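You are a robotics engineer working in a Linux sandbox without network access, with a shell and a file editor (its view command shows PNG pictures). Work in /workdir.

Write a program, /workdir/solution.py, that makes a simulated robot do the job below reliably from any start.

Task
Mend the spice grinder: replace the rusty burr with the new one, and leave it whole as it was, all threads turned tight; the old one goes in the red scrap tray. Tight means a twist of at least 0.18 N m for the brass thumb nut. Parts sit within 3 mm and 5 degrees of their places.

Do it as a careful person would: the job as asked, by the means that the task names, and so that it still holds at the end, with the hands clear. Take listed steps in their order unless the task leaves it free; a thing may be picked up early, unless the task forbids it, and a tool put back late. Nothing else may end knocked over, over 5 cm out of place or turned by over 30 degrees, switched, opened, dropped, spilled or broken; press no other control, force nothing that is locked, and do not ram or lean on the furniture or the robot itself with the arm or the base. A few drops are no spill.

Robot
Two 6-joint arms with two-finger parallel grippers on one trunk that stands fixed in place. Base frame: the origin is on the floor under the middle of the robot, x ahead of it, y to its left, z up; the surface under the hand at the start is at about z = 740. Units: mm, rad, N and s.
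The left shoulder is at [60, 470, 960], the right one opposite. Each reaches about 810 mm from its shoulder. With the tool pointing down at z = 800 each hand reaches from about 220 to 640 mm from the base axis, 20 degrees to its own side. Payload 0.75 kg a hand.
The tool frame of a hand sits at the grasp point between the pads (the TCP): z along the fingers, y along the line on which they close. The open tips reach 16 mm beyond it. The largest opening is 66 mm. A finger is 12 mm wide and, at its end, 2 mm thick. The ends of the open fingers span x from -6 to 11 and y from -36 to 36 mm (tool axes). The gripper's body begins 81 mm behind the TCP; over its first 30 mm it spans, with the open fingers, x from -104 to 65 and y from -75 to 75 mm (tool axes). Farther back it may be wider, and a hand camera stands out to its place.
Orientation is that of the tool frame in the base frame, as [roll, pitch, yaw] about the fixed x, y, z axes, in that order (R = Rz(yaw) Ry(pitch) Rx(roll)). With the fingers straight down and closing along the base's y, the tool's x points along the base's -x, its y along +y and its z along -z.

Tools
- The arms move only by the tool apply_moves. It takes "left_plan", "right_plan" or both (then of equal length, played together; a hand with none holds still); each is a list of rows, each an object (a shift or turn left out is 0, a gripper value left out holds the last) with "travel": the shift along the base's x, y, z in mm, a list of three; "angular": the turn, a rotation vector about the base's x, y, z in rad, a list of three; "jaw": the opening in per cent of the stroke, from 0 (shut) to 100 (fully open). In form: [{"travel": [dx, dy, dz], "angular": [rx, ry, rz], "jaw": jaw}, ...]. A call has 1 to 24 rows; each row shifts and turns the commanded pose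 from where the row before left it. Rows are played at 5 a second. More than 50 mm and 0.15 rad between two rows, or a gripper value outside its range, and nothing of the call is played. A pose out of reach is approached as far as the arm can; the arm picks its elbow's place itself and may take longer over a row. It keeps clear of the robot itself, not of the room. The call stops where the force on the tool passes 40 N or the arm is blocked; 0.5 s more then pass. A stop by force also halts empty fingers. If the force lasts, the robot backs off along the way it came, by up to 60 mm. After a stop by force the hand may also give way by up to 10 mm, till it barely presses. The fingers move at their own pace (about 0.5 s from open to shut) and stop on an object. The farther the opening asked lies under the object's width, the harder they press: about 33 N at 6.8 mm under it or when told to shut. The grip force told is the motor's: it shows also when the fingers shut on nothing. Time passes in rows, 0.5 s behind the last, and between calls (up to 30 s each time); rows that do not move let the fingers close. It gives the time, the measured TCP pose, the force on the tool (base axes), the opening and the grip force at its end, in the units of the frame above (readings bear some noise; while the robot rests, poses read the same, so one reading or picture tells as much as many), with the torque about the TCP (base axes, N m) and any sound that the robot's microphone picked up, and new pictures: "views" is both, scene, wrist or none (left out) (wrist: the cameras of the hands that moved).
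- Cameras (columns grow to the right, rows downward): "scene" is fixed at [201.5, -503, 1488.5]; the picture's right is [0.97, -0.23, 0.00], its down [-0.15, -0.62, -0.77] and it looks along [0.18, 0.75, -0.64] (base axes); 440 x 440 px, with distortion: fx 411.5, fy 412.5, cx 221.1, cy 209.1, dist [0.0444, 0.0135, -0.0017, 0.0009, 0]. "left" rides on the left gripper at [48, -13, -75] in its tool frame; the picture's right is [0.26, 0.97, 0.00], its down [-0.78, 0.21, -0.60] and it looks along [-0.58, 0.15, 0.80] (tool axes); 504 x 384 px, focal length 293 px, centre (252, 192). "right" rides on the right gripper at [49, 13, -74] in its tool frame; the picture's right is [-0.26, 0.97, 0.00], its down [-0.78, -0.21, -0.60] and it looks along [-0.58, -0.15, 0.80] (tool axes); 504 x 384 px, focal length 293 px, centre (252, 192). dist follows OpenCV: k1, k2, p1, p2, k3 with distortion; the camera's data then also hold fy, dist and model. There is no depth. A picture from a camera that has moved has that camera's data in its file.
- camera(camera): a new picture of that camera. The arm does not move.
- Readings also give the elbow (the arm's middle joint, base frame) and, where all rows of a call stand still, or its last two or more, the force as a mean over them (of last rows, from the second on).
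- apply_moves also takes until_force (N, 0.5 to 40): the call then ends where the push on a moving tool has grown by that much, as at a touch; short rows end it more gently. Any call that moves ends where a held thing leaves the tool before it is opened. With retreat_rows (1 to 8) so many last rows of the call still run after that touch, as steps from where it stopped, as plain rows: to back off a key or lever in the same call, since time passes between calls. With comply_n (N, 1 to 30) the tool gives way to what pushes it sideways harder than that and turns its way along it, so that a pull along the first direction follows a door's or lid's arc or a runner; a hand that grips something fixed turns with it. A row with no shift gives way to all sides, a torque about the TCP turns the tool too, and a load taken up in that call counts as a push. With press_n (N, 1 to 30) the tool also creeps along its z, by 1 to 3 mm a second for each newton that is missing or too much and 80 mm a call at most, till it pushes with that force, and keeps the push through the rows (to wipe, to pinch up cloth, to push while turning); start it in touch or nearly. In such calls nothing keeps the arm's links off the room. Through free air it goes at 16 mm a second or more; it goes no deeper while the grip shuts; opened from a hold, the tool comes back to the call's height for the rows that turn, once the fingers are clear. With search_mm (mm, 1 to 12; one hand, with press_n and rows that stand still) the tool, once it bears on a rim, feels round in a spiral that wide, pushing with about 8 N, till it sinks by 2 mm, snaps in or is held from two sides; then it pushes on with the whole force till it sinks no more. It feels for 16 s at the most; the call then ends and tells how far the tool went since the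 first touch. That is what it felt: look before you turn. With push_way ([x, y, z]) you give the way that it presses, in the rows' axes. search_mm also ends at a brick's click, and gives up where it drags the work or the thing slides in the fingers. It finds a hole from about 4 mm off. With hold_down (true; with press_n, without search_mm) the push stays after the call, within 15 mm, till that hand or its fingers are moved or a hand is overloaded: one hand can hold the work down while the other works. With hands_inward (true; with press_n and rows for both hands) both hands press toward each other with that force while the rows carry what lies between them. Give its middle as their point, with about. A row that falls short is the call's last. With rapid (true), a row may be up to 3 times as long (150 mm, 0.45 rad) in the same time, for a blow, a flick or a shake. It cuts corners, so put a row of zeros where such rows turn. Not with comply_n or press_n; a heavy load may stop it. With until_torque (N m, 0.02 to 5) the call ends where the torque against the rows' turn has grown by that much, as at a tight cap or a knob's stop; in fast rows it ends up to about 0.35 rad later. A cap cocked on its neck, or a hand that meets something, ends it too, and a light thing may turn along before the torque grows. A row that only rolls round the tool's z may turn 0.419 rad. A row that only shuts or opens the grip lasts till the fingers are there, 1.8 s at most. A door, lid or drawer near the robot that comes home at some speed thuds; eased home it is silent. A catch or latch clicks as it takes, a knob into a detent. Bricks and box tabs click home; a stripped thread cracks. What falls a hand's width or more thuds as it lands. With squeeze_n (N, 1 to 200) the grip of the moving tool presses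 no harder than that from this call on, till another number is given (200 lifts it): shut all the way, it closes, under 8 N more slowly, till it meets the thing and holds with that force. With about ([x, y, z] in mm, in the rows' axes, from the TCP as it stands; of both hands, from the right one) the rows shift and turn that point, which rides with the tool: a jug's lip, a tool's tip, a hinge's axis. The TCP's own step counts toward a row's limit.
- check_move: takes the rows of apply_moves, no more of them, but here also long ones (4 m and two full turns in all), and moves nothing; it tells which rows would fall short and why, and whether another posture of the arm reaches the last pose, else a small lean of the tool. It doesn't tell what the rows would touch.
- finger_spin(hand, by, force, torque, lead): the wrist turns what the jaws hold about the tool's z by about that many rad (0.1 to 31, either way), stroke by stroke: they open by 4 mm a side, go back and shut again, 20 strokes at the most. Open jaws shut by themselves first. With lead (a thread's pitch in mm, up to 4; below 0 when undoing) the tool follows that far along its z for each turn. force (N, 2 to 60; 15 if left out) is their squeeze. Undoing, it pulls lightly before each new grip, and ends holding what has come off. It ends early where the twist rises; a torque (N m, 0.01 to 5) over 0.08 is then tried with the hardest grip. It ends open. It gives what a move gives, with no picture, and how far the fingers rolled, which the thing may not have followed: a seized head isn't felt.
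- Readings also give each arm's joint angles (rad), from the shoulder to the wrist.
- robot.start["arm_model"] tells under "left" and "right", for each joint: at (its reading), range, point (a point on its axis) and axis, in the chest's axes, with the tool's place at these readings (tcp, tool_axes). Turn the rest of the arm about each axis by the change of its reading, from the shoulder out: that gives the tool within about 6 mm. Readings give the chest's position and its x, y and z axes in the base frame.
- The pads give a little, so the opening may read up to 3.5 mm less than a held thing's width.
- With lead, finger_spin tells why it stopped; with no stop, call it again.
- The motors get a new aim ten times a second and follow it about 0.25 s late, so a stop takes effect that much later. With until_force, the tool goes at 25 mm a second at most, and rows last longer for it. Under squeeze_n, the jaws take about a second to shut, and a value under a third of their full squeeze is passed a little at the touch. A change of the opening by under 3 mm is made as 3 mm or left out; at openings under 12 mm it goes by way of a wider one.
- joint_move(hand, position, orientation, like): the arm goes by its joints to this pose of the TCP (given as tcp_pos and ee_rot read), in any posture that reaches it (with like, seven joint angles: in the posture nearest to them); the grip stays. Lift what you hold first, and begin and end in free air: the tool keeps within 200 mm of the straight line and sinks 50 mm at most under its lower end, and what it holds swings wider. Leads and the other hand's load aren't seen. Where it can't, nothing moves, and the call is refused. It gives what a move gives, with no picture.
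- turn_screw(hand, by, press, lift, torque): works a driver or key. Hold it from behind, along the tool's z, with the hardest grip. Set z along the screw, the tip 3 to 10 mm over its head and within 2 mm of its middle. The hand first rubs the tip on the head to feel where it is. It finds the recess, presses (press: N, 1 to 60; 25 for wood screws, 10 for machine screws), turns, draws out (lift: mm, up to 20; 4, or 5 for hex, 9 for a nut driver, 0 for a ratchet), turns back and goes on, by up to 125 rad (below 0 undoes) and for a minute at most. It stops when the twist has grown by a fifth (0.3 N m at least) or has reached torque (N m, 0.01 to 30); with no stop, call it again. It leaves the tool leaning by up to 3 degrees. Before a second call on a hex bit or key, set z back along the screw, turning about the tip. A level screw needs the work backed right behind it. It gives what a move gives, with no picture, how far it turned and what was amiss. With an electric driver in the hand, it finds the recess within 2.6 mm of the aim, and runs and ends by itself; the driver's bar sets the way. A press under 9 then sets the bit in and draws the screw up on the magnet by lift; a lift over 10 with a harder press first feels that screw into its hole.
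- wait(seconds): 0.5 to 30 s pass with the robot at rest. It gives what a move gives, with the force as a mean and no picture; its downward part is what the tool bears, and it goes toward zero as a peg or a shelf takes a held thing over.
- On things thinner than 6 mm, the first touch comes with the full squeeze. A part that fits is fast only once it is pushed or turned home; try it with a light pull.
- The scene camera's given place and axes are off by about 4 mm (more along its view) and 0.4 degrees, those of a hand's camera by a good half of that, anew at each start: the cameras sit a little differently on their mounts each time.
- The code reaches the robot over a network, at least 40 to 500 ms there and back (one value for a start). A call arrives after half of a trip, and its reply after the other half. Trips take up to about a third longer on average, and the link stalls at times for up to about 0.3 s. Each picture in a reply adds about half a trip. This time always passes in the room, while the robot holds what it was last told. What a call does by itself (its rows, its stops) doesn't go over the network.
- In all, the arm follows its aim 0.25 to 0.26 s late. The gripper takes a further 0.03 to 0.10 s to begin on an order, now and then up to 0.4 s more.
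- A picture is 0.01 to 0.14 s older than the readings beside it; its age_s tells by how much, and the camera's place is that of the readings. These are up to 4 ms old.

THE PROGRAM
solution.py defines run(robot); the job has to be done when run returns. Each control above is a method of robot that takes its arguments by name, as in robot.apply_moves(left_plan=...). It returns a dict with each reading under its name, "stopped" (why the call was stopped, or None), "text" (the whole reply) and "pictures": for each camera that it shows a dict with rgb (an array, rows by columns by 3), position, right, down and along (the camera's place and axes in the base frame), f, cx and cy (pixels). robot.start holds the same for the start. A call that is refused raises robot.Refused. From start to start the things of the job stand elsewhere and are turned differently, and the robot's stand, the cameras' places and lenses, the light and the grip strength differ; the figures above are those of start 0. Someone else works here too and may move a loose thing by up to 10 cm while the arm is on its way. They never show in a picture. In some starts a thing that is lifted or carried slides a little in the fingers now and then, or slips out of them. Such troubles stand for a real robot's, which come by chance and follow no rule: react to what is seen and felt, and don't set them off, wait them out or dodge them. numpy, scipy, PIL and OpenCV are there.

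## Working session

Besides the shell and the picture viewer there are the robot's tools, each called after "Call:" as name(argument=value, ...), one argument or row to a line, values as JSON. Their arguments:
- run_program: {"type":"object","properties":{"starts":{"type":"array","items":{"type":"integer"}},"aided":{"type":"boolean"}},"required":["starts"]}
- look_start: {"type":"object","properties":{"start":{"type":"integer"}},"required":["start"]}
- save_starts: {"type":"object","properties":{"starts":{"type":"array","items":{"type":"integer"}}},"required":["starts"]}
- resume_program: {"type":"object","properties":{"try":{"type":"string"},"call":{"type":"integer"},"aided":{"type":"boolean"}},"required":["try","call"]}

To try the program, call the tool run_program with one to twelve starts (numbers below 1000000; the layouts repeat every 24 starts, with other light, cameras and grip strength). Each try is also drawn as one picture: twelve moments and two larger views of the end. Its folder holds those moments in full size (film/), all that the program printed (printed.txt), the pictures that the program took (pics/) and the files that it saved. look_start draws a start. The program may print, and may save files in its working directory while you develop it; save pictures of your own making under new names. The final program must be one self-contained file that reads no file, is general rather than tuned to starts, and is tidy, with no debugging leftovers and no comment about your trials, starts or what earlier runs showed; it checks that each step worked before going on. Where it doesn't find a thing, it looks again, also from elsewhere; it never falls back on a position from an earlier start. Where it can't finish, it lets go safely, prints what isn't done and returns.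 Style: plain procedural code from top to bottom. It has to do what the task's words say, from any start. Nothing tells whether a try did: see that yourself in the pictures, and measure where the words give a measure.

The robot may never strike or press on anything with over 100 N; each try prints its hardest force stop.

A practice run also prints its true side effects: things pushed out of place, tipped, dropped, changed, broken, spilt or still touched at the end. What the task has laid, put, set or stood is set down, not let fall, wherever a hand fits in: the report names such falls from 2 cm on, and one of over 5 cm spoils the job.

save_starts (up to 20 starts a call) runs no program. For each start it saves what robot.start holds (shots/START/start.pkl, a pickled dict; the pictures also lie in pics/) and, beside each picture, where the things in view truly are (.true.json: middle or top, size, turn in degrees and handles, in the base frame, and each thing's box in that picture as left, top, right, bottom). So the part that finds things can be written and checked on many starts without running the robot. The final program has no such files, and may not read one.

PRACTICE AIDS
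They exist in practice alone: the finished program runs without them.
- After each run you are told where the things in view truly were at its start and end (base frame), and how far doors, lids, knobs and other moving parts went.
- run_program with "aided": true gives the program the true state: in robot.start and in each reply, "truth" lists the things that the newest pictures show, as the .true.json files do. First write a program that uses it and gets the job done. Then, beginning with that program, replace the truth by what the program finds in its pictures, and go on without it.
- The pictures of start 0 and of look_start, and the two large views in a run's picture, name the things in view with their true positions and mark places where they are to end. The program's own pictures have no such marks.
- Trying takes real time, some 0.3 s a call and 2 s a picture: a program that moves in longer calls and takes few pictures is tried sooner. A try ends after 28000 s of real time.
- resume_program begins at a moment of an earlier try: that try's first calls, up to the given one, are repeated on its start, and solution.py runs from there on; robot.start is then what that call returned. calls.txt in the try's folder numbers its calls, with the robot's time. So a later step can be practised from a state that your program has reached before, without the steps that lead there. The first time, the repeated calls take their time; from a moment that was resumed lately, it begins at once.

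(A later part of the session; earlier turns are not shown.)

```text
truly, at the end (base frame, mm): spice grinder base middle [445.0, 246.0, 838.0], turned -122.0 degrees; new burr middle [630.0, 54.0, 758.0], turned -82.0 degrees; copper hopper middle [445.0, 246.0, 876.0], turned -122.0 degrees; grinder crank middle [422.0, 209.0, 933.0], turned -122.0 degrees; brass thumb nut middle [445.0, 246.0, 934.0], turned -122.0 degrees; rusty burr middle [445.0, 246.0, 858.0], turned -122.0 degrees; scrap top [570.0, -70.0, 744.0], turned -90.0 degrees; red scrap tray middle [570.0, -70.0, 755.0], turned -90.0 degrees
  256.4 1004.1] q5 -0.01 w 66.0 F [-2.8  1.  -1. ] M [-2  0  2] 
       fit call 82 ['grinder'] share 0.63 moved [-1.  -1.6  0.5] [-0.6 -0.1 -0.4]
  83  145.1 l [419.9 348.5 973. ] q5 -1.65 w 66.0 F [ 0.5 -0.2  0.3] M [-1  4  1] 
  84  145.9 l [419.9 348.5 972.5] q5 -1.65 w 66.0 F [ 1.1 -0.8  1. ] M [ 4 -1 -2] 
       fit call 85 ['grinder'] share 0.56 moved [ 1.7 -3.7 -0.1] [-0.5 -0.1  0.4]
  86  149.8 l [ 455.9  268.6 1006.8] q5 -1.29 w 66.0 F [-2.8  1.6 -1.1] M [ 0  0 -6] 
  87  150.8 l [ 456.2  268.8 1007.3] q5 -1.29 w 66.0 F [-2.9  0.1 -0.3] M [-6 -2 -3] 
       fit call 88 ['grinder'] share 0.64 moved [-0.2 -0.6  0.3] [-0.1 -0.  -0.3]
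  89  154.8 l [ 474.3  253.9 1005.9] q5 -2.37 w 66.0 F [-3.9  1.1 -0.9] M [ 1 -1  7] 
  90  155.6 l [ 474.5  254.  1005.9] q5 -2.37 w 66.0 F [-2.3  1.8 -1. ] M [-2 -3  8] 
       fit call 91 ['grinder'] share 0.60 moved [ 0.7 -0.3 -0.1] [ 0.  -0.3  0.1]
  92  163.3 l [ 578.4  108.1 1042. ] q5 -0.21 w 66.0 F [-3.5  2.  -1.8] M [ 2 -3 -2] 
  93  165.5 l [579.6  98.6 839. ] q5 -0.01 w 66.0 F [-0.1 -0.6  0.5] M [-1 -1 -4] 
  94  166.2 l [579.4  98.9 837.7] q5 -0.01 w 66.0 F [ 0.8 -0.1  1. ] M [5 1 5] 
       fit call 95 ['new burr'] share 0.17 moved [-4.  -1.1  0. ] [ 0.   0.  18.8]
       fit call 95 ['new burr'] share 0.96 moved [0.  0.4 0.3] [-0.  -0.1 -9.7]
   TEXT 96 left hand out of reach, approached as far as the arm can: row 8 (row 8: the arm is stretched; short by 3.0 mm and 0.0 rad)
  96  170.0 l [ 585.4   95.8 1139. ] q5 -0.01 w 66.0 F [-1.7  0.8  0.2] M [ 0 -2  1] 
  97  174.3 r [525.3 -97.2 878.1] q5 -0.04 w 66.0 F [-3.1 -3.1 -0.6] M [ 2 -3  0] 
  98  175.1 r [525.5 -96.7 878.5] q5 -0.04 w 66.0 F [-3.6 -2.5 -0.2] M [ 1  1 -2] 
       fit call 99 ['scrap tray'] share 0.26 moved [ 2.5 -5.9 -2.5] [-0.1  0.1 -2.4]
       fit call 99 ['scrap tray'] share 0.56 moved [-0.1  0.6  0.3] [ 0.  -0.  -0.3]
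== bearings: call 99 t 175.1 real 210 cpu 33
      grinder table [449.8 245.4 740. ] yaw -122.9 tilt 0.0
      rusty burr grinder [449.8 245.4 840. ] yaw -122.9 tilt 0.0
      new burr table [633.5  52.2 740.3] yaw 5.3 tilt 0.1
      hopper grinder [449.8 245.4 840. ] yaw -122.9 tilt 0.0
      crank grinder [449.8 245.4 912. ] yaw -122.9 tilt 0.0
      thumb nut grinder [449.8 245.4 924. ] yaw -122.9 tilt 0.0
      scrap tray table [575.9 -73.  740.3] yaw 89.7 tilt 0.0
      left [ 1.5  0.3 -0.4 -3.2 -1.4  1.5] [ 1.5  0.1 -0.4] [-0.1  0.1 -0. ]
      right [-0.7 -0.  -0.   0.2  0.9  2.3] [ 0.3 -1.7 -4.6] [-0.1  0.   0. ]

start 4: the program ran to its end; ended at 134 s after 70 calls; force stops 0; side effects: none; picture: runs/014_start4/film.png
truly, at the start (base frame, mm): spice grinder base middle [427.0, 94.0, 838.0], turned -102.0 degrees; new burr middle [275.0, -334.0, 758.0], turned -3.0 degrees; copper hopper middle [427.0, 94.0, 876.0], turned -102.0 degrees; grinder crank middle [418.0, 52.0, 933.0], turned -102.0 degrees; brass thumb nut middle [427.0, 94.0, 934.0], turned -102.0 degrees; rusty burr middle [427.0, 94.0, 858.0], turned -102.0 degrees; scrap top [424.0, -100.0, 744.0], turned 23.0 degrees; red scrap tray middle [424.0, -100.0, 755.0], turned 23.0 degrees
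truly, at the end (base frame, mm): spice grinder base middle [427.0, 94.0, 838.0], turned -102.0 degrees; new burr middle [275.0, -334.0, 758.0], turned -3.0 degrees; copper hopper middle [427.0, 94.0, 876.0], turned -102.0 degrees; grinder crank middle [418.0, 52.0, 933.0], turned -102.0 degrees; brass thumb nut middle [427.0, 94.0, 934.0], turned -102.0 degrees; rusty burr middle [427.0, 94.0, 858.0], turned -102.0 degrees; scrap top [424.0, -100.0, 744.0], turned 23.0 degrees; red scrap tray middle [424.0, -100.0, 755.0], turned 23.0 degrees; leaflet middle [674.0, 110.0, 873.0], turned -87.0 degrees
.4 -1. ] [-0.4  0.1 -0. ]
  51   96.0 l [ 405.3  107.4 1006.1] q5 -0.00 w 65.9 F [-2.   2.2 -0.3] M [-4  2  1] 
  52   96.8 l [ 404.9  106.2 1006.6] q5 -0.01 w 65.9 F [-2.8  2.  -0.7] M [-4 -2 -3] 
       fit call 53 ['grinder'] share 0.63 moved [ 0.9  0.4 -0.2] [ 0.3 -0.3  0.2]
  54  102.1 l [423.9 197.6 974.1] q5 -1.50 w 65.9 F [ 0.2 -0.3  0.6] M [ 3  4 -1] 
  55  103.0 l [423.5 197.7 973.2] q5 -1.50 w 65.9 F [0.3 0.7 0.6] M [-1  2 -3] 
       fit call 56 ['grinder'] share 0.69 moved [0.4 0.5 0. ] [0.2 0.3 0. ]
  57  107.0 l [ 433.4  111.8 1005.6] q5 -1.27 w 65.9 F [-2.6  2.7 -0.9] M [ 2  2 -4] 
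  58  107.9 l [ 434.7  112.7 1006.2] q5 -1.27 w 65.9 F [-1.7  2.3 -1.2] M [-2  2 -2] 
       fit call 59 ['grinder'] share 0.61 moved [-0.   0.1  0.5] [ 0.  -0.1  0.1]
  60  112.2 l [ 447.5   91.3 1009.2] q5 -2.34 w 65.9 F [-3.5  3.9 -1.5] M [-1 -1  1] 
  61  113.0 l [ 447.5   91.  1008.9] q5 -2.35 w 65.9 F [-2.6  3.5 -1.7] M [-2 -2  4] 
       fit call 62 ['grinder'] share 0.61 moved [-0.   0.1  0. ] [0.3 0.4 0.7]
  63  120.6 l [ 394.   326.9 1133.7] q5 -0.77 w 65.9 F [ 1.4 -0.6  0.8] M [ 1 -3  1] 
  64  123.8 l [ 360.8  469.4 1135.3] q5 -0.01 w 65.9 F [ 1.  -0.1  0.9] M [-3  0 -2] 
  65  128.1 r [ 245.5 -349.1  861.1] q5 -0.04 w 65.9 F [ 0.  -0.2  0.3] M [1 2 1] 
  66  129.0 r [ 245.3 -349.   860.4] q5 -0.04 w 65.9 F [-0.1  0.6  1.1] M [-4  6  5] 
       fit call 67 ['new burr'] share 0.93 moved [-2.1 -1.2 -0.5] [ 0.   0.  -2.4]
       fit call 67 ['new burr'] share 0.93 moved [ 0.4 -0.3 -0.5] [ 0.   0.  -2.4]
  68  132.9 r [ 376.2 -144.6  879. ] q5 -0.04 w 65.9 F [-0.6 -1.6  0.6] M [-2  2 -2] 
  69  133.7 r [ 376.8 -143.5  879.1] q5 -0.04 w 65.9 F [-1.7 -1.  -0.8] M [2 2 0] 
       fit call 70 ['scrap tray'] share 0.72 moved [ 3.4  0.9 -1.4] [-0.   0.   7.7]
       fit call 70 ['scrap tray'] share 0.62 moved [ 0.2  3.6 -2.1] [-0.1  0.1  7.5]
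== bearings: call 70 t 133.7 real 183 cpu 23
      grinder table [421.2  90.  740. ] yaw -102.4 tilt 0.0
      rusty burr grinder [421.2  90.  840. ] yaw -102.4 tilt 0.0
      new burr table [ 261.6 -338.1  739.5] yaw -2.4 tilt 0.0
      hopper grinder [421.2  90.  840. ] yaw -102.4 tilt 0.0
      crank grinder [421.2  90.  912. ] yaw -102.4 tilt 0.0
      thumb nut grinder [421.2  90.  924. ] yaw -102.4 tilt 0.0
      scrap tray table [ 414.7 -105.1  738.6] yaw 22.7 tilt 0.1
      left [-0.5 -0.1 -0.1  2.8  1.2  0.5] [-1.6  1.5  2.3] [-0.  0. -0.]
      right [ 0.3  0.2  0.1 -2.6  4.1  1.9] [ 1.4 -1.6 -0.5] [ 0. -0.  0.]

start 5: the program ran to its end; ended at 116 s after 59 calls; force stops 0; side effects: none; picture: runs/014_start5/film.png
truly, at the start (base frame, mm): spice grinder base middle [490.0, 255.0, 838.0], turned -93.0 degrees; new burr middle [509.0, 63.0, 758.0], turned 52.0 degrees; copper hopper middle [490.0, 255.0, 876.0], turned -93.0 degrees; grinder crank middle [488.0, 211.0, 933.0], turned -93.0 degrees; brass thumb nut middle [490.0, 255.0, 934.0], turned -93.0 degrees; rusty burr middle [490.0, 255.0, 858.0], turned -93.0 degrees; scrap top [520.0, -120.0, 744.0], turned -90.0 degrees
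truly, at the end (base frame, mm): spice grinder base middle [490.0, 255.0, 838.0], turned -93.0 degrees; new burr middle [509.0, 63.0, 758.0], turned 52.0 degrees; copper hopper middle [490.0, 255.0, 876.0], turned -93.0 degrees; grinder crank middle [488.0, 211.0, 933.0], turned -93.0 degrees; brass thumb nut middle [490.0, 255.0, 934.0], turned -93.0 degrees; rusty burr middle [490.0, 255.0, 858.0], turned -93.0 degrees; scrap top [520.0, -120.0, 744.0], turned -90.0 degrees; red scrap tray middle [520.0, -120.0, 755.0], turned -90.0 degrees
.   3.4 -1.7] [-0.9  0.1  0.3]
  40   78.5 l [ 472.2  263.9 1003. ] q5 0.00 w 66.0 F [-2.5  1.  -1. ] M [-1 -1  2] 
  41   79.3 l [ 472.6  263.6 1003.7] q5 0.00 w 66.0 F [-3.7  1.  -2. ] M [-2 -4  3] 
       fit call 42 ['grinder'] share 0.64 moved [-0.1  0.6 -0.8] [ 0.2 -0.1  0. ]
  43   84.6 l [460.6 353.4 974.5] q5 -1.55 w 66.0 F [ 1.2 -0.4  0.6] M [-2 -1  0] 
  44   85.5 l [460.6 353.4 974. ] q5 -1.55 w 66.0 F [ 0.6 -0.7  0.8] M [ 2 -1  1] 
       fit call 45 ['grinder'] share 0.57 moved [ 0.7 -0.   0.2] [-0.4 -0.  -0. ]
  46   89.6 l [ 497.9  279.8 1005.1] q5 -1.27 w 66.0 F [-3.6  1.3 -1.8] M [-7 -2 -2] 
  47   90.5 l [ 498.5  280.5 1005.4] q5 -1.27 w 66.0 F [-3.2  0.3 -1.9] M [-2 -1 -2] 
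       fit call 48 ['grinder'] share 0.65 moved [ 0.2 -0.6  0.2] [-0.4 -0.2  0.1]
  49   94.9 l [ 519.4  262.6 1008.3] q5 -2.34 w 66.0 F [-4.4  1.7 -0.7] M [ 0 -5 -2] 
  50   95.7 l [ 519.4  262.5 1008.4] q5 -2.34 w 66.0 F [-3.2  0.7 -1.2] M [ 0 -1  6] 
       fit call 51 ['grinder'] share 0.60 moved [ 0.  -0.4 -1.3] [ 0.1 -0.1  0.3]
  52  103.5 l [ 411.1  153.4 1007.5] q5 0.02 w 66.0 F [ 2.1 -1.9  0.1] M [ 0  6 -2] 
  53  104.6 l [408.2 155.1 968.2] q5 0.03 w 66.0 F [ 0.8 -0.5  0.8] M [ 7 -4 -4] 
  54  105.4 l [408.1 155.1 967.7] q5 0.03 w 66.0 F [ 0.2 -1.1  1.3] M [ 3 -1 -2] 
       fit call 55 ['new burr'] share 1.00 moved [ 2.7 -3.4 -0.1] [ 0.  -0.  12.5]
       fit call 55 ['new burr'] share 1.00 moved [ 0.4  0.7 -0.1] [ 0.   0.  -0.2]
  56  110.8 l [ 361.6  467.6 1131.9] q5 0.00 w 66.0 F [-2.7 -0.8 -1.9] M [0 1 2] 
  57  115.0 r [ 503.6 -139.6  878.6] q5 -0.04 w 66.0 F [-3.1 -2.   0. ] M [ 1 -1  0] 
  58  115.9 r [ 504.1 -139.5  877.8] q5 -0.04 w 66.0 F [-3.8 -3.1 -0.9] M [-1  0  2] 
       fit call 59 ['scrap tray'] share 0.79 moved [-0.8 -3.9  1.1] [ 0.1 -0.  -0. ]
       fit call 59 ['scrap tray'] share 0.79 moved [-1.9 -1.3  1.1] [ 0.1 -0.  -0. ]
== bearings: call 59 t 115.9 real 147 cpu 18
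      grinder table [494.6 253.2 740. ] yaw -93.5 tilt 0.0
      rusty burr grinder [494.6 253.2 840. ] yaw -93.5 tilt 0.0
      new burr table [511.8  62.3 739.9] yaw 57.5 tilt 0.0
      hopper grinder [494.6 253.2 840. ] yaw -93.5 tilt 0.0
      crank grinder [494.6 253.2 912. ] yaw -93.5 tilt 0.0
      thumb nut grinder [494.6 253.2 924. ] yaw -93.5 tilt 0.0
      scrap tray table [ 524.6 -121.8  741.1] yaw 90.0 tilt 0.1
      left [ 0.4  0.1 -0.1 -0.5 -1.5  0.2] [ 2.8 -0.6  0.2] [ 0. -0.  0.]
      right [ 0.8  0.1 -0.1 -2.5 -1.2  1.1] [ 0.4  1.5 -0.1] [0.1 0.  0. ]

start 6: the program ran to its end; ended at 126 s after 59 calls; force stops 0; side effects: none; picture: runs/014_start6/film.png
truly, at the start (base frame, mm): spice grinder base middle [535.0, 215.0, 838.0], turned -47.0 degrees; new burr middle [448.0, -89.0, 758.0], turned 92.0 degrees; copper hopper middle [535.0, 215.0, 876.0], turned -47.0 degrees; grinder crank middle [565.0, 184.0, 933.0], turned -47.0 degrees; brass thumb nut middle [535.0, 215.0, 934.0], turned -47.0 degrees; rusty burr middle [535.0, 215.0, 858.0], turned -47.0 degrees; scrap top [670.0, -170.0, 744.0], turned -90.0 degrees
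truly, at the end (base frame, mm): spice grinder base middle [535.0, 215.0, 838.0], turned -47.0 degrees; new burr middle [448.0, -89.0, 758.0], turned 92.0 degrees; copper hopper middle [535.0, 215.0, 876.0], turned -47.0 degrees; grinder crank middle [565.0, 184.0, 933.0], turned -47.0 degrees; brass thumb nut middle [535.0, 215.0, 934.0], turned -47.0 degrees; rusty burr middle [535.0, 215.0, 858.0], turned -47.0 degrees; scrap top [670.0, -170.0, 744.0], turned -90.0 degrees; red scrap tray middle [670.0, -170.0, 755.0], turned -90.0 degrees
ved [ 0.4  0.6 -1.4] [-0.4  0.3 -0.9]
  40   86.0 l [ 511.9  225.9 1004.2] q5 -0.01 w 65.9 F [-3.2  1.6 -1.8] M [-4 -4 -2] 
  41   86.9 l [ 511.9  225.5 1004.4] q5 -0.01 w 65.9 F [-3.8  0.9 -2.2] M [ 3 -1  5] 
       fit call 42 ['grinder'] share 0.66 moved [ 0.4 -0.1 -0. ] [-0.3 -0.4  0.1]
  43   92.4 l [501.5 317.2 973.9] q5 -1.50 w 65.9 F [-1.   0.8  1.4] M [ 0 -2 -2] 
  44   93.4 l [501.2 317.1 973. ] q5 -1.50 w 65.9 F [0.1 0.  0.8] M [ 4 -4 -2] 
       fit call 45 ['grinder'] share 0.62 moved [ 0.3 -0.2 -1.2] [-0.  -0.1  0.2]
  46   97.7 l [ 536.5  241.9 1006.9] q5 -1.28 w 65.9 F [-4.   1.6 -0.3] M [ 2  1 -5] 
  47   98.6 l [ 536.8  242.2 1007.1] q5 -1.28 w 65.9 F [-3.8  1.6 -0.7] M [-3  1 -4] 
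       fit call 48 ['grinder'] share 0.66 moved [ 0.1 -0.3 -0.1] [-0.3  0.1  0.4]
  49  103.4 l [ 527.6  236.3 1004.6] q5 -2.37 w 65.9 F [ 3.  -1.4  1.2] M [0 6 2] 
  50  104.3 l [ 527.4  236.3 1004.4] q5 -2.37 w 65.9 F [ 2.4 -1.6  0.2] M [-1  2  2] 
       fit call 51 ['grinder'] share 0.59 moved [-0.4 -0.3 -0.3] [-0.2  0.3  0.1]
  52  112.3 l [ 429.   382.7 1138.4] q5 -0.85 w 65.9 F [3.3 0.2 0.7] M [ 3  1 -5] 
  53  115.5 l [ 364.4  470.7 1141.1] q5 -0.03 w 65.9 F [ 3.  -0.1  0.5] M [-1 -4 -3] 
  54  120.0 r [415.9 -94.5 855.9] q5 -0.07 w 65.9 F [0.  0.6 0.7] M [-4  0 -3] 
  55  120.9 r [416.1 -94.6 855.4] q5 -0.07 w 65.9 F [0.2 0.3 1.1] M [-2 -1 -4] 
       fit call 56 ['new burr'] share 0.30 moved [-1.2 -3.2 -0.4] [-0.   0.  -7.1]
       fit call 56 ['new burr'] share 0.94 moved [-0.7  0.6 -0. ] [-0.  -0.   2.6]
  57  124.5 r [ 611.9 -191.1  880.4] q5 -0.07 w 65.9 F [-3.7 -1.9  0.3] M [ 7 -1  4] 
  58  125.5 r [ 613.2 -190.5  881.1] q5 -0.07 w 65.9 F [-4.4 -1.5 -0.2] M [-3 -5 -2] 
       fit call 59 ['scrap tray'] share 0.34 moved [ 7.6 -0.7  1.2] [ 0.  -0.1  0.4]
       fit call 59 ['scrap tray'] share 0.59 moved [ 3.2  1.8 -1.8] [0.  0.1 0.2]
== bearings: call 59 t 125.5 real 148 cpu 17
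      grinder table [532.  215.8 740. ] yaw -47.1 tilt 0.0
      rusty burr grinder [532.  215.8 840. ] yaw -47.1 tilt 0.0
      new burr table [441.9 -88.2 740. ] yaw 2.6 tilt 0.0
      hopper grinder [532.  215.8 840. ] yaw -47.1 tilt 0.0
      crank grinder [532.  215.8 912. ] yaw -47.1 tilt 0.0
      thumb nut grinder [532.  215.8 924. ] yaw -47.1 tilt 0.0
      scrap tray table [ 664.6 -169.3  738.2] yaw 90.2 tilt 0.1
      left [ 1.   0.1  0.  -2.5  0.7  1.3] [ 0.4 -3.1  0.3] [ 0.   0.1 -0. ]
      right [-0.4  0.1  0.1  0.9  1.3  3.8] [-1.7  1.9 -1.7] [ 0. -0.  0.]

start 7: the program ran to its end; ended at 201 s after 129 calls; force stops 0; side effects: none; picture: runs/014_start7/film.png
truly, at the start (base frame, mm): spice grinder base middle [417.0, 158.0, 838.0], turned -62.0 degrees; new burr middle [307.0, 6.0, 758.0], turned 9.0 degrees; copper hopper middle [417.0, 158.0, 876.0], turned -62.0 degrees; grinder crank middle [438.0, 119.0, 933.0], turned -62.0 degrees; brass thumb nut middle [417.0, 158.0, 934.0], turned -62.0 degrees; rusty burr middle [417.0, 158.0, 858.0], turned -62.0 degrees; scrap top [384.0, -110.0, 744.0], turned -153.0 degrees; red scrap tray middle [384.0, -110.0, 755.0], turned -153.0 degrees
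truly, at the end (base frame, mm): spice grinder base middle [417.0, 158.0, 838.0], turned -62.0 degrees; new burr middle [307.0, 6.0, 758.0], turned 9.0 degrees; copper hopper middle [417.0, 158.0, 876.0], turned -62.0 degrees; grinder crank middle [438.0, 119.0, 933.0], turned -62.0 degrees; brass thumb nut middle [417.0, 158.0, 934.0], turned -62.0 degrees; rusty burr middle [417.0, 158.0, 858.0], turned -62.0 degrees; scrap top [384.0, -110.0, 744.0], turned -153.0 degrees; red scrap tray middle [384.0, -110.0, 755.0], turned -153.0 degrees
 l [ 208.6  209.2 1132.2] q5 0.01 w 65.9 F [-1.1  1.4 -1.7] M [-1 -5  4] 
 106  168.4 l [ 318.8  318.1 1129. ] q5 0.00 w 65.9 F [-2.2  0.9 -0.8] M [ 1 -1  4] 
 107  169.2 l [ 319.1  318.  1129.2] q5 0.00 w 65.9 F [-1.5  0.4 -1.4] M [-1  1  3] 
 109  171.4 l [ 360.5  469.4 1129.7] q5 0.01 w 65.9 F [-2.9  0.6 -1.6] M [-2 -4  1] 
 110  172.2 l [ 361.   469.5 1129.8] q5 0.01 w 65.9 F [-1.8 -0.1 -1.2] M [ 3 -3  2] 
 112  175.8 r [ 211.3 -206.7 1128.5] q5 0.01 w 65.9 F [1.  1.6 0.2] M [-6  2 -2] 
 113  176.6 r [ 211.3 -206.7 1128.2] q5 0.01 w 65.9 F [1.8 1.4 0.7] M [-1  4 -4] 
 115  178.7 r [ 321.3 -323.9 1129.3] q5 -0.02 w 65.9 F [-0.9 -0.7 -1.5] M [-1  3  0] 
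 116  179.6 r [ 321.3 -324.  1129.6] q5 -0.02 w 65.9 F [-2.  -0.3 -0.3] M [ 4 -4  4] 
 118  181.7 r [ 358.8 -468.6 1131.7] q5 -0.00 w 65.9 F [-2.2  0.  -1.5] M [ 3 -5  4] 
 119  182.6 r [ 359.2 -468.6 1131.6] q5 0.00 w 65.9 F [-0.7 -0.4  0. ] M [1 5 3] 
 121  191.2 l [ 396.3  183.3 1038.5] q5 -0.01 w 65.9 F [ 2.4 -2.   1. ] M [ 1 -2  0] 
 122  192.0 l [ 396.1  183.4 1038.1] q5 -0.01 w 65.9 F [ 1.2 -1.7  0.7] M [2 3 1] 
       fit call 123 ['grinder'] share 0.11 moved [ 1.1 -2.2  0. ] [ 0.1 -0.   2.1]
       fit call 123 ['grinder'] share 0.39 moved [ 1.6 -2.8 -0.1] [ 0.2  0.  -4.3]
 124  195.3 l [ 405.1  247.1 1049.8] q5 -0.01 w 65.9 F [ 1.6 -2.   0.7] M [2 3 3] 
 125  196.2 l [ 404.8  247.  1050.2] q5 -0.01 w 65.9 F [ 1.9 -1.1  0.8] M [1 4 4] 
       fit call 126 ['grinder'] share 0.08 moved [ 1.3 -0.6 -0.2] [-0.  -0.  -1.1]
       fit call 126 ['grinder'] share 0.16 moved [-1.3 -3.2  0.3] [-0.   0.1 -2.6]
 127  199.7 l [ 318.7   39.5 1044.6] q5 0.01 w 65.9 F [-1.4  2.9 -2.6] M [-1  0  4] 
 128  200.5 l [ 319.2   39.  1044.4] q5 0.01 w 65.9 F [-1.5  3.9 -1.2] M [-1  0  1] 
       fit call 129 ['grinder'] share 0.06 moved [ 0.8  0.9 -0. ] [-0.1 -0.   3.2]
       fit call 129 ['grinder'] share 0.07 moved [0.5 2.2 0. ] [0.  0.1 3.6]
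Traceback (most recent call last):
  File "solution.py", line 1027, in dev_run
    try: body(Rec(robot))
         ~~~~^^^^^^^^^^^^
  File "solution.py", line 1031, in body
    job = fresh(robot); get_bearings(job); snapshot(job, 'bearings'); pickle.dump(job.room, open('room.pkl', 'wb'))
                        ~~~~~~~~~~~~^^^^^
  File "solution.py", line 949, in get_bearings
    search(job, job.base, views)
    ~~~~~~^^^^^^^^^^^^^^^^^^^^^^
  File "solution.py", line 869, in search
    raise Trouble(f"the {item.name} was not found")
<run_path>.Trouble: the grinder was not found

start 8: the program ran to its end; ended at 132 s after 65 calls; force stops 0; side effects: none; picture: runs/014_start8/film.png
truly, at the start (base frame, mm): spice grinder base middle [426.0, 174.0, 838.0], turned -73.0 degrees; new burr middle [586.0, 182.0, 758.0], turned -133.0 degrees; copper hopper middle [426.0, 174.0, 876.0], turned -73.0 degrees; grinder crank middle [439.0, 133.0, 933.0], turned -73.0 degrees; brass thumb nut middle [426.0, 174.0, 934.0], turned -73.0 degrees; rusty burr middle [426.0, 174.0, 858.0], turned -73.0 degrees; scrap top [420.0, -12.0, 744.0], turned 175.0 degrees
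truly, at the end (base frame, mm): spice grinder base middle [426.0, 174.0, 838.0], turned -73.0 degrees; new burr middle [586.0, 182.0, 758.0], turned -133.0 degrees; copper hopper middle [426.0, 174.0, 876.0], turned -73.0 degrees; grinder crank middle [439.0, 133.0, 933.0], turned -73.0 degrees; brass thumb nut middle [426.0, 174.0, 934.0], turned -73.0 degrees; scrap top [420.0, -12.0, 744.0], turned 175.0 degrees; red scrap tray middle [420.0, -12.0, 755.0], turned 175.0 degrees
share 0.71 moved [ 0.2 -0.  -0. ] [ 0.6 -0.1 -0.1]
  46   91.8 l [ 406.1  185.5 1006. ] q5 -0.01 w 65.9 F [-2.9  2.3 -0.9] M [-2 -4  0] 
  47   92.7 l [ 406.1  185.1 1006.1] q5 -0.01 w 65.9 F [-2.   1.5 -1. ] M [-2 -2  4] 
       fit call 48 ['grinder'] share 0.64 moved [ 0.1 -0.2  0.1] [-0.  -0.4  0.1]
  49   98.4 l [417.1 279.3 973.7] q5 -1.59 w 65.9 F [0.3 0.  0.9] M [ 1  2 -1] 
  50   99.3 l [417.3 279.3 973. ] q5 -1.59 w 65.9 F [-0.3 -0.1  1.3] M [3 1 2] 
       fit call 51 ['grinder'] share 0.63 moved [-2.  -1.   0.2] [-0.  -0.6  0.4]
  52  103.5 l [ 437.5  197.2 1004.7] q5 -1.29 w 65.9 F [-1.6  0.6 -0.3] M [-2 -1 -8] 
  53  104.4 l [ 438.5  197.6 1005.1] q5 -1.29 w 65.9 F [-1.9  2.4 -1.6] M [-5 -2 -5] 
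       fit call 54 ['grinder'] share 0.64 moved [ 0.2 -0.1 -0.2] [0.3 0.1 0.4]
  55  109.1 l [ 452.7  174.4 1010.3] q5 -2.35 w 65.9 F [-2.2  1.4 -1.4] M [ 1 -6 -1] 
  56  110.0 l [ 452.8  174.3 1010.5] q5 -2.35 w 65.9 F [-2.8  3.  -1.3] M [ 2 -4  3] 
       fit call 57 ['grinder'] share 0.57 moved [0.3 0.1 0. ] [ 0.2 -0.1  0.2]
  58  117.8 l [ 507.9  217.6 1004.9] q5 -0.11 w 65.9 F [ 3.3 -1.1  0.8] M [ 0  1 -6] 
  59  119.1 l [510.  220.7 980.1] q5 -0.01 w 65.9 F [ 1.9 -0.4  0.5] M [ 3 -1 -4] 
  60  120.0 l [510.  220.8 980. ] q5 -0.01 w 65.9 F [ 1.1 -0.4 -0.2] M [-1  8 -2] 
       fit call 61 ['new burr'] share 0.91 moved [-0.6  2.1 -0.1] [0.  0.  3.8]
       fit call 61 ['new burr'] share 0.91 moved [-0.  -0.3 -0.1] [0.  0.  3.8]
  62  125.8 l [ 363.4  468.2 1139.3] q5 -0.02 w 65.9 F [1.5 0.6 2.1] M [-1 -3  0] 
  63  130.6 r [386.6 -58.4 878.2] q5 0.03 w 65.9 F [-0.3 -0.4  0.5] M [ 0  3 -4] 
  64  131.5 r [386.8 -58.2 877.5] q5 0.02 w 65.9 F [0.5 0.3 0.6] M [-2  2 -1] 
       fit call 65 ['scrap tray'] share 0.90 moved [ 0.4  3.4 -2.5] [ 0.   0.1 -6. ]
       fit call 65 ['scrap tray'] share 0.90 moved [ 0.4  3.4 -2.5] [ 0.   0.1 -6. ]
== bearings: call 65 t 131.5 real 163 cpu 21
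      grinder table [427.7 172.1 740. ] yaw -72.9 tilt 0.0
      rusty burr grinder [427.7 172.1 840. ] yaw -72.9 tilt 0.0
      new burr table [587.4 180.  739.9] yaw 48.8 tilt 0.0
      hopper grinder [427.7 172.1 840. ] yaw -72.9 tilt 0.0
      crank grinder [427.7 172.1 912. ] yaw -72.9 tilt 0.0
      thumb nut grinder [427.7 172.1 924. ] yaw -72.9 tilt 0.0
      scrap tray table [422.6 -12.5 737.5] yaw -6.0 tilt 0.1
      left [-0.6 -0.  -0.1  2.2 -0.4  1.1] [ 4.2  0.9 -2.1] [ 0.1  0.  -0. ]
      right [-0.7 -0.   0.   0.4  1.4 -1.8] [-0.8  2.6  2.3] [ 0.1 -0.1 -0. ]

start 9: the program ran to its end; ended at 127 s after 59 calls; force stops 0; side effects: none; picture: runs/014_start9/film.png
truly, at the start (base frame, mm): spice grinder base middle [531.0, 301.0, 838.0], turned -85.0 degrees; new burr middle [474.0, 177.0, 758.0], turned 21.0 degrees; copper hopper middle [531.0, 301.0, 876.0], turned -85.0 degrees; grinder crank middle [535.0, 257.0, 933.0], turned -85.0 degrees; brass thumb nut middle [531.0, 301.0, 934.0], turned -85.0 degrees; rusty burr middle [531.0, 301.0, 858.0], turned -85.0 degrees; scrap top [439.0, -28.0, 744.0], turned -156.0 degrees
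truly, at the end (base frame, mm): spice grinder base middle [531.0, 301.0, 838.0], turned -85.0 degrees; new burr middle [474.0, 177.0, 758.0], turned 21.0 degrees; copper hopper middle [531.0, 301.0, 876.0], turned -85.0 degrees; grinder crank middle [535.0, 257.0, 933.0], turned -85.0 degrees; brass thumb nut middle [531.0, 301.0, 934.0], turned -85.0 degrees; rusty burr middle [531.0, 301.0, 858.0], turned -85.0 degrees; scrap top [439.0, -28.0, 744.0], turned -156.0 degrees; red scrap tray middle [439.0, -28.0, 755.0], turned -156.0 degrees
r'] share 0.32 moved [-3.3 -0.8  1.7] [ 3.   0.5 -0.7]
  40   87.2 l [ 510.8  317.3 1008.8] q5 0.00 w 66.1 F [ 0.9 -0.8  1.3] M [2 1 6] 
  41   88.3 l [ 510.6  317.6 1007.7] q5 0.00 w 66.1 F [0.4 0.  0.1] M [ 3 -2  1] 
       fit call 42 ['grinder'] share 0.50 moved [ 2.8 -0.8  0.1] [ 0.1 -0.5 -3.5]
  43   93.6 l [483.4 400.2 974.4] q5 -1.58 w 66.1 F [0.7 0.5 0.8] M [2 6 1] 
  44   94.6 l [483.3 400.2 973.9] q5 -1.58 w 66.1 F [-0.1 -0.3  0. ] M [ 1  3 -2] 
       fit call 45 ['grinder'] share 0.62 moved [-4.2  1.1  1.3] [-0.3  0.5 -9.3]
  46   98.6 l [ 531.4  331.  1006.2] q5 -1.31 w 66.1 F [-3.8  1.2 -1.7] M [-2 -2 -2] 
  47   99.6 l [ 531.8  331.5 1006.5] q5 -1.30 w 66.1 F [-2.8  1.8 -1.2] M [-3 -2 -3] 
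       fit call 48 ['grinder'] share 0.59 moved [ 0.1 -0.9 -0.8] [-0.2 -0.4 -2.8]
  49  104.0 l [ 554.   319.9 1009.3] q5 -2.39 w 66.1 F [-3.3  1.6 -0.7] M [-2 -4  6] 
  50  105.2 l [ 554.2  319.8 1009.5] q5 -2.39 w 66.1 F [-4.4  0.6 -1.3] M [-3 -1  4] 
       fit call 51 ['grinder'] share 0.52 moved [-0.3 -0.4 -1.4] [-0.1 -0.  -1.1]
  52  112.7 l [ 440.8  208.9 1007.1] q5 -0.04 w 66.1 F [ 3.3 -2.3  1. ] M [ 8  1 -5] 
  53  113.9 l [440.3 209.5 997.7] q5 -0.04 w 66.1 F [ 1.3 -0.5  1. ] M [-1  1 -5] 
  54  114.9 l [440.2 209.5 997.4] q5 -0.04 w 66.1 F [ 1.9 -0.9  0.4] M [ 3  1 -3] 
       fit call 55 ['new burr'] share 0.95 moved [ 3.1  0.  -0.2] [ 0.   0.  12.6]
       fit call 55 ['new burr'] share 0.95 moved [-0.1  0.2 -0.2] [  0.    0.  -13.2]
  56  120.9 l [ 362.1  467.5 1134.2] q5 -0.04 w 66.1 F [2.  0.9 2. ] M [-5 -2  4] 
  57  125.5 r [419.3 -70.  889.4] q5 -0.01 w 66.1 F [ 0.1 -0.1  0.6] M [-4  0  0] 
  58  126.5 r [419.1 -70.1 888.1] q5 -0.01 w 66.1 F [-0.3 -0.6 -0.2] M [-6  0  1] 
       fit call 59 ['scrap tray'] share 0.20 moved [-1.9  9.3  0.5] [ 0.   0.  -3.9]
       fit call 59 ['scrap tray'] share 0.63 moved [1.  1.1 0.1] [-0.   0.1  5.5]
== bearings: call 59 t 126.5 real 146 cpu 15
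      grinder table [531.4 306.8 740. ] yaw -174.1 tilt 0.0
      rusty burr grinder [531.4 306.8 840. ] yaw -174.1 tilt 0.0
      new burr table [475.7 183.9 739.8] yaw 16.8 tilt 0.0
      hopper grinder [531.4 306.8 840. ] yaw -174.1 tilt 0.0
      crank grinder [531.4 306.8 912. ] yaw -174.1 tilt 0.0
      thumb nut grinder [531.4 306.8 924. ] yaw -174.1 tilt 0.0
      scrap tray table [439.6 -31.7 740.1] yaw 20.5 tilt 0.1
      left [ 0.   0.1 -0.1 -1.9  0.8  2.5] [-1.5 -0.4  3.9] [ 0.  -0.2 -0. ]
      right [0. 0. 0. 0. 0. 0.] [ 4.3  2.1 -2.8] [0. 0. 0.]

start 10: the program ran to its end; ended at 127 s after 65 calls; force stops 0; side effects: none; picture: runs/014_start10/film.png
truly, at the start (base frame, mm): spice grinder base middle [418.0, 193.0, 838.0], turned -111.0 degrees; new burr middle [399.0, 55.0, 758.0], turned -125.0 degrees; copper hopper middle [418.0, 193.0, 876.0], turned -111.0 degrees; grinder crank middle [402.0, 152.0, 933.0], turned -111.0 degrees; brass thumb nut middle [418.0, 193.0, 934.0], turned -111.0 degrees; rusty burr middle [418.0, 193.0, 858.0], turned -111.0 degrees; scrap top [520.0, -120.0, 744.0], turned -90.0 degrees; red scrap tray middle [520.0, -120.0, 755.0], turned -90.0 degrees
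truly, at the end (base frame, mm): spice grinder base middle [418.0, 193.0, 838.0], turned -111.0 degrees; new burr middle [399.0, 55.0, 758.0], turned -125.0 degrees; copper hopper middle [418.0, 193.0, 876.0], turned -111.0 degrees; grinder crank middle [402.0, 152.0, 933.0], turned -111.0 degrees; brass thumb nut middle [418.0, 193.0, 934.0], turned -111.0 degrees; rusty burr middle [418.0, 193.0, 858.0], turned -111.0 degrees; scrap top [520.0, -120.0, 744.0], turned -90.0 degrees; red scrap tray middle [520.0, -120.0, 755.0], turned -90.0 degrees; leaflet middle [766.0, 173.0, 873.0], turned -80.0 degrees
.9 -2.2 -1.1] [ 0.4  0.2 -0.1]
  46   88.6 l [ 397.6  206.  1005.8] q5 -0.06 w 66.0 F [-2.4  1.9 -0.9] M [ 1 -2  1] 
  47   89.4 l [ 397.9  206.2 1006.2] q5 -0.06 w 66.0 F [-2.3  1.4 -0.4] M [-1 -2  3] 
       fit call 48 ['grinder'] share 0.61 moved [-0.6 -0.4 -0.1] [-0.  -0.2  0. ]
  49   95.0 l [407.5 298.7 975.3] q5 -1.66 w 66.0 F [0.1 0.  0.9] M [ 2  0 -2] 
  50   95.8 l [407.4 298.8 974.8] q5 -1.66 w 66.0 F [ 0.7 -0.6  1. ] M [ 4  4 -3] 
       fit call 51 ['grinder'] share 0.60 moved [0.2 0.4 0.5] [-0.2 -0.3  0.5]
  52   99.8 l [ 425.8  217.6 1004.5] q5 -1.34 w 66.0 F [-2.9  1.3 -1.4] M [-3 -5 -4] 
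  53  100.6 l [ 426.3  217.9 1004.6] q5 -1.34 w 66.0 F [-1.2  1.4 -1.5] M [-5 -2 -3] 
       fit call 54 ['grinder'] share 0.63 moved [-0.1 -0.3 -0.1] [-0.1 -0.2  0.2]
  55  105.3 l [ 445.4  196.4 1008.6] q5 -2.41 w 66.0 F [-1.4  2.4 -0.8] M [-2  2  1] 
  56  106.1 l [ 445.5  196.2 1008.8] q5 -2.41 w 66.0 F [-3.   2.8 -1. ] M [-1 -1  0] 
       fit call 57 ['grinder'] share 0.59 moved [-0.3  0.1 -0.9] [ 0.3 -0.1  0.3]
  58  114.3 l [ 316.7  157.2 1011.1] q5 -0.04 w 66.0 F [ 1.7 -1.8  0.1] M [ 2 -2 -1] 
  59  115.3 l [315.5 158.1 970.1] q5 -0.04 w 66.0 F [ 0.  -1.   0.4] M [1 0 1] 
  60  116.2 l [315.2 158.3 969.5] q5 -0.04 w 66.0 F [0.5 0.6 0.7] M [ 4  2 -5] 
       fit call 61 ['new burr'] share 1.00 moved [ 0.5  2.6 -0.2] [0. 0. 7.]
       fit call 61 ['new burr'] share 1.00 moved [ 0.2 -0.1 -0.2] [  0.    0.  -14.7]
  62  122.0 l [ 361.9  468.1 1127.9] q5 -0.06 w 66.0 F [-1.3  0.3 -1.3] M [ 1 -3  1] 
  63  126.0 r [ 500.7 -137.2  885.6] q5 0.00 w 66.0 F [-2.9 -2.6 -0.1] M [ 0 -1 -1] 
  64  126.8 r [ 501.  -136.7  885. ] q5 0.00 w 66.0 F [-1.8 -1.4 -1. ] M [ 2 -3  0] 
       fit call 65 ['scrap tray'] share 0.86 moved [-3.  -0.9  2.5] [ 0.1 -0.  -0.3]
       fit call 65 ['scrap tray'] share 0.86 moved [-0.3  0.2  2.4] [ 0.1 -0.  -0.3]
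== bearings: call 65 t 126.8 real 161 cpu 22
      grinder table [418.7 192.8 740. ] yaw -111.1 tilt 0.0
      rusty burr grinder [418.7 192.8 840. ] yaw -111.1 tilt 0.0
      new burr table [399.7  56.4 739.8] yaw 52.0 tilt 0.0
      hopper grinder [418.7 192.8 840. ] yaw -111.1 tilt 0.0
      crank grinder [418.7 192.8 912. ] yaw -111.1 tilt 0.0
      thumb nut grinder [418.7 192.8 924. ] yaw -111.1 tilt 0.0
      scrap tray table [ 520.2 -121.3  742.5] yaw 89.7 tilt 0.1
      left [ 0.   0.  -0.1 -0.3  0.1  3.9] [ 1.2 -0.3 -1.3] [-0. -0. -0.]
      right [-0.4 -0.  -0.1  1.   0.4 -0.4] [-0.6 -0.5  0.1] [-0.1 -0.  -0. ]

start 11: the program ran to its end; ended at 124 s after 60 calls; force stops 0; side effects: none; picture: runs/014_start11/film.png
truly, at the start (base frame, mm): spice grinder base middle [514.0, 282.0, 838.0], turned -90.0 degrees; new burr middle [291.0, -8.0, 758.0], turned -26.0 degrees; copper hopper middle [514.0, 282.0, 876.0], turned -90.0 degrees; grinder crank middle [514.0, 238.0, 933.0], turned -90.0 degrees; brass thumb nut middle [514.0, 282.0, 934.0], turned -90.0 degrees; rusty burr middle [514.0, 282.0, 858.0], turned -90.0 degrees; scrap top [513.0, 19.0, 744.0], turned -65.0 degrees
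truly, at the end (base frame, mm): spice grinder base middle [514.0, 282.0, 838.0], turned -90.0 degrees; new burr middle [291.0, -8.0, 758.0], turned -26.0 degrees; copper hopper middle [514.0, 282.0, 876.0], turned -90.0 degrees; grinder crank middle [514.0, 238.0, 933.0], turned -90.0 degrees; brass thumb nut middle [514.0, 282.0, 934.0], turned -90.0 degrees; scrap top [513.0, 19.0, 744.0], turned -65.0 degrees; red scrap tray middle [513.0, 19.0, 755.0], turned -65.0 degrees; leaflet middle [757.0, 297.0, 873.0], turned -94.0 degrees
2 w 66.0 F [-3.9  1.7 -1.3] M [ 1 -1  4] 
  41   80.6 l [ 494.9  286.8 1006. ] q5 -0.02 w 66.0 F [-3.6  1.2 -1.4] M [ 4 -2  3] 
       fit call 42 ['grinder'] share 0.62 moved [ 0.3  0.5 -0.5] [ 0.2 -0.2  0.1]
  43   85.8 l [476.9 376.9 975. ] q5 -1.57 w 66.0 F [-0.6  0.5  0.5] M [0 4 3] 
  44   86.6 l [476.9 376.9 974.4] q5 -1.57 w 66.0 F [-0.2  0.7  0.2] M [-1  4 -3] 
       fit call 45 ['grinder'] share 0.59 moved [-0.1  0.2 -0.5] [0.  0.1 0.2]
  46   90.5 l [ 518.9  306.3 1003.7] q5 -1.29 w 66.0 F [-3.5  1.2 -1.6] M [-6 -5  0] 
  47   91.3 l [ 519.4  306.8 1004.5] q5 -1.29 w 66.0 F [-3.1  1.1 -1.9] M [ 0  2 -2] 
       fit call 48 ['grinder'] share 0.61 moved [-0.4 -0.1  0.7] [-0.5 -0.1  0.1]
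  49   96.0 l [ 541.8  290.8 1009.3] q5 -2.37 w 66.0 F [-2.4  0.6 -1. ] M [3 6 4] 
  50   96.8 l [ 541.9  290.6 1009.3] q5 -2.37 w 66.0 F [-1.1  1.2  0.8] M [2 1 3] 
       fit call 51 ['grinder'] share 0.59 moved [ 0.2 -0.1 -0.4] [-0.1  0.2  0.1]
  52  104.0 l [ 414.7  417.9 1134.3] q5 -0.66 w 66.0 F [ 3.2 -0.5  1.8] M [ 2 -4 -1] 
  53  106.3 l [ 362.1  468.4 1135.4] q5 -0.03 w 66.0 F [ 2.6 -0.1  1.7] M [-1  0  0] 
  54  111.2 r [281.1 -29.9 854.9] q5 -0.03 w 66.0 F [ 0.2 -0.4  1.4] M [-1  4  1] 
  55  112.1 r [281.2 -29.7 854.4] q5 -0.03 w 66.0 F [0.1 0.9 0.8] M [-1  4  4] 
       fit call 56 ['new burr'] share 0.98 moved [ 1.1 -0.4 -0.6] [-0.   0.   2.7]
       fit call 56 ['new burr'] share 0.98 moved [ 0.1  0.4 -0.6] [-0.   0.   2.7]
  57  118.3 r [ 360.4 -465.7 1132.9] q5 -0.01 w 66.0 F [-1.9 -0.5 -2.1] M [ 2  1 -5] 
  58  122.6 l [473.3  56.4 880.8] q5 -0.04 w 66.0 F [-0.9  0.   0.9] M [ 0 -3  2] 
  59  123.4 l [473.   56.8 879.5] q5 -0.04 w 66.0 F [-0.6  0.5 -0.1] M [-3 -4 -2] 
       fit call 60 ['scrap tray'] share 0.74 moved [ 1.8 -2.8 -1.3] [ 0.1 -0.  -4.5]
       fit call 60 ['scrap tray'] share 0.70 moved [ 2.3 -4.3 -1.7] [ 0. -0. -5.]
== bearings: call 60 t 123.4 real 153 cpu 19
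      grinder table [517.4 279.4 740. ] yaw -90.5 tilt 0.0
      rusty burr grinder [517.4 279.4 840. ] yaw -90.5 tilt 0.0
      new burr table [292.2 -10.2 739.4] yaw 62.7 tilt 0.0
      hopper grinder [517.4 279.4 840. ] yaw -90.5 tilt 0.0
      crank grinder [517.4 279.4 912. ] yaw -90.5 tilt 0.0
      thumb nut grinder [517.4 279.4 924. ] yaw -90.5 tilt 0.0
      scrap tray table [516.4  15.8 738.7] yaw 115.5 tilt 0.1
      left [-0.1  0.1 -0.   0.9 -1.1  1.8] [ 5.9 -1.1 -2.8] [ 0.1  0.  -0. ]
      right [-0.3 -0.   0.  -0.4  0.3  1.7] [ 1.5 -3.1 -1. ] [-0.1 -0.   0. ]
```

```bash
cd /workdir; for i in 0 1 2 3 4 5 6 7 8 9 10 11; do echo "--- $i"; grep -A12 -E "^==|Traceback" runs/014_start$i/printed.txt | grep -v -E "hopper|crank|nut|rusty"; done
```

```text
--- 0
== bearings: call 63 t 124.3 real 155 cpu 20
      grinder table [358.4  89.  740. ] yaw -132.1 tilt 0.0
      new burr table [552.6 252.5 739.6] yaw 38.8 tilt 0.0
      scrap tray table [542.2   1.5 739.2] yaw 86.4 tilt 0.1
      left [-1.  -0.4  0.6  2.6  0.6  1.1] [-3.2 -0.3 -0.2] [-0.1 -0.1 -0. ]
      right [ 0.9  0.3  0.1 -2.7  0.3  1.7] [-4.1  0.8 -1.2] [0.  0.1 0. ]
--- 1
== bearings: call 64 t 146.8 real 179 cpu 19
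      grinder table [423.9  39.9 740. ] yaw -159.6 tilt 0.0
      new burr table [ 345.2 -268.   739.8] yaw 23.1 tilt 0.0
      scrap tray table [ 526.4 -163.   738.5] yaw 147.9 tilt 0.0
      left [ 0.7  0.2 -0.1 -1.7  0.2 -1.4] [-1.7  1.4 -0.1] [-0.3  0.1  0. ]
      right [ 0.5  0.3  0.1 -1.2  0.   4. ] [ 0.7 -1.8  0.2] [0.4 0.1 0. ]
--- 2
== bearings: call 65 t 150.4 real 174 cpu 22
      grinder table [475.8 159.8 740. ] yaw -57.8 tilt 0.0
      new burr table [294.1  87.8 739.8] yaw 42.8 tilt 0.0
      scrap tray table [ 467.  -170.4  739. ] yaw 90.7 tilt 0.1
      left [-0.8  0.2 -0.2  1.6  2.3 -3.5] [-1.6  0.9  0.3] [0.1 0.  0. ]
      right [ 1.6  0.2  0.2 -3.7  0.  -0.7] [-2.5 -0.4 -1.3] [-0. -0. -0.]
--- 3
== bearings: call 99 t 175.1 real 210 cpu 33
      grinder table [449.8 245.4 740. ] yaw -122.9 tilt 0.0
      new burr table [633.5  52.2 740.3] yaw 5.3 tilt 0.1
      scrap tray table [575.9 -73.  740.3] yaw 89.7 tilt 0.0
      left [ 1.5  0.3 -0.4 -3.2 -1.4  1.5] [ 1.5  0.1 -0.4] [-0.1  0.1 -0. ]
      right [-0.7 -0.  -0.   0.2  0.9  2.3] [ 0.3 -1.7 -4.6] [-0.1  0.   0. ]
--- 4
== bearings: call 70 t 133.7 real 183 cpu 23
      grinder table [421.2  90.  740. ] yaw -102.4 tilt 0.0
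      new burr table [ 261.6 -338.1  739.5] yaw -2.4 tilt 0.0
      scrap tray table [ 414.7 -105.1  738.6] yaw 22.7 tilt 0.1
      left [-0.5 -0.1 -0.1  2.8  1.2  0.5] [-1.6  1.5  2.3] [-0.  0. -0.]
      right [ 0.3  0.2  0.1 -2.6  4.1  1.9] [ 1.4 -1.6 -0.5] [ 0. -0.  0.]
--- 5
== bearings: call 59 t 115.9 real 147 cpu 18
      grinder table [494.6 253.2 740. ] yaw -93.5 tilt 0.0
      new burr table [511.8  62.3 739.9] yaw 57.5 tilt 0.0
      scrap tray table [ 524.6 -121.8  741.1] yaw 90.0 tilt 0.1
      left [ 0.4  0.1 -0.1 -0.5 -1.5  0.2] [ 2.8 -0.6  0.2] [ 0. -0.  0.]
      right [ 0.8  0.1 -0.1 -2.5 -1.2  1.1] [ 0.4  1.5 -0.1] [0.1 0.  0. ]
--- 6
== bearings: call 59 t 125.5 real 148 cpu 17
      grinder table [532.  215.8 740. ] yaw -47.1 tilt 0.0
      new burr table [441.9 -88.2 740. ] yaw 2.6 tilt 0.0
      scrap tray table [ 664.6 -169.3  738.2] yaw 90.2 tilt 0.1
      left [ 1.   0.1  0.  -2.5  0.7  1.3] [ 0.4 -3.1  0.3] [ 0.   0.1 -0. ]
      right [-0.4  0.1  0.1  0.9  1.3  3.8] [-1.7  1.9 -1.7] [ 0. -0.  0.]
--- 7
Traceback (most recent call last):
  File "solution.py", line 1027, in dev_run
    try: body(Rec(robot))
         ~~~~^^^^^^^^^^^^
  File "solution.py", line 1031, in body
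    job = fresh(robot); get_bearings(job); snapshot(job, 'bearings'); pickle.dump(job.room, open('room.pkl', 'wb'))
                        ~~~~~~~~~~~~^^^^^
  File "solution.py", line 949, in get_bearings
    search(job, job.base, views)
    ~~~~~~^^^^^^^^^^^^^^^^^^^^^^
  File "solution.py", line 869, in search
    raise Trouble(f"the {item.name} was not found")
<run_path>.Trouble: the grinder was not found
--- 8
== bearings: call 65 t 131.5 real 163 cpu 21
      grinder table [427.7 172.1 740. ] yaw -72.9 tilt 0.0
      new burr table [587.4 180.  739.9] yaw 48.8 tilt 0.0
      scrap tray table [422.6 -12.5 737.5] yaw -6.0 tilt 0.1
      left [-0.6 -0.  -0.1  2.2 -0.4  1.1] [ 4.2  0.9 -2.1] [ 0.1  0.  -0. ]
      right [-0.7 -0.   0.   0.4  1.4 -1.8] [-0.8  2.6  2.3] [ 0.1 -0.1 -0. ]
--- 9
== bearings: call 59 t 126.5 real 146 cpu 15
      grinder table [531.4 306.8 740. ] yaw -174.1 tilt 0.0
      new burr table [475.7 183.9 739.8] yaw 16.8 tilt 0.0
      scrap tray table [439.6 -31.7 740.1] yaw 20.5 tilt 0.1
      left [ 0.   0.1 -0.1 -1.9  0.8  2.5] [-1.5 -0.4  3.9] [ 0.  -0.2 -0. ]
      right [0. 0. 0. 0. 0. 0.] [ 4.3  2.1 -2.8] [0. 0. 0.]
--- 10
== bearings: call 65 t 126.8 real 161 cpu 22
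      grinder table [418.7 192.8 740. ] yaw -111.1 tilt 0.0
      new burr table [399.7  56.4 739.8] yaw 52.0 tilt 0.0
      scrap tray table [ 520.2 -121.3  742.5] yaw 89.7 tilt 0.1
      left [ 0.   0.  -0.1 -0.3  0.1  3.9] [ 1.2 -0.3 -1.3] [-0. -0. -0.]
      right [-0.4 -0.  -0.1  1.   0.4 -0.4] [-0.6 -0.5  0.1] [-0.1 -0.  -0. ]
--- 11
== bearings: call 60 t 123.4 real 153 cpu 19
      grinder table [517.4 279.4 740. ] yaw -90.5 tilt 0.0
      new burr table [292.2 -10.2 739.4] yaw 62.7 tilt 0.0
      scrap tray table [516.4  15.8 738.7] yaw 115.5 tilt 0.1
      left [-0.1  0.1 -0.   0.9 -1.1  1.8] [ 5.9 -1.1 -2.8] [ 0.1  0.  -0. ]
      right [-0.3 -0.   0.  -0.4  0.3  1.7] [ 1.5 -3.1 -1. ] [-0.1 -0.   0. ]
```

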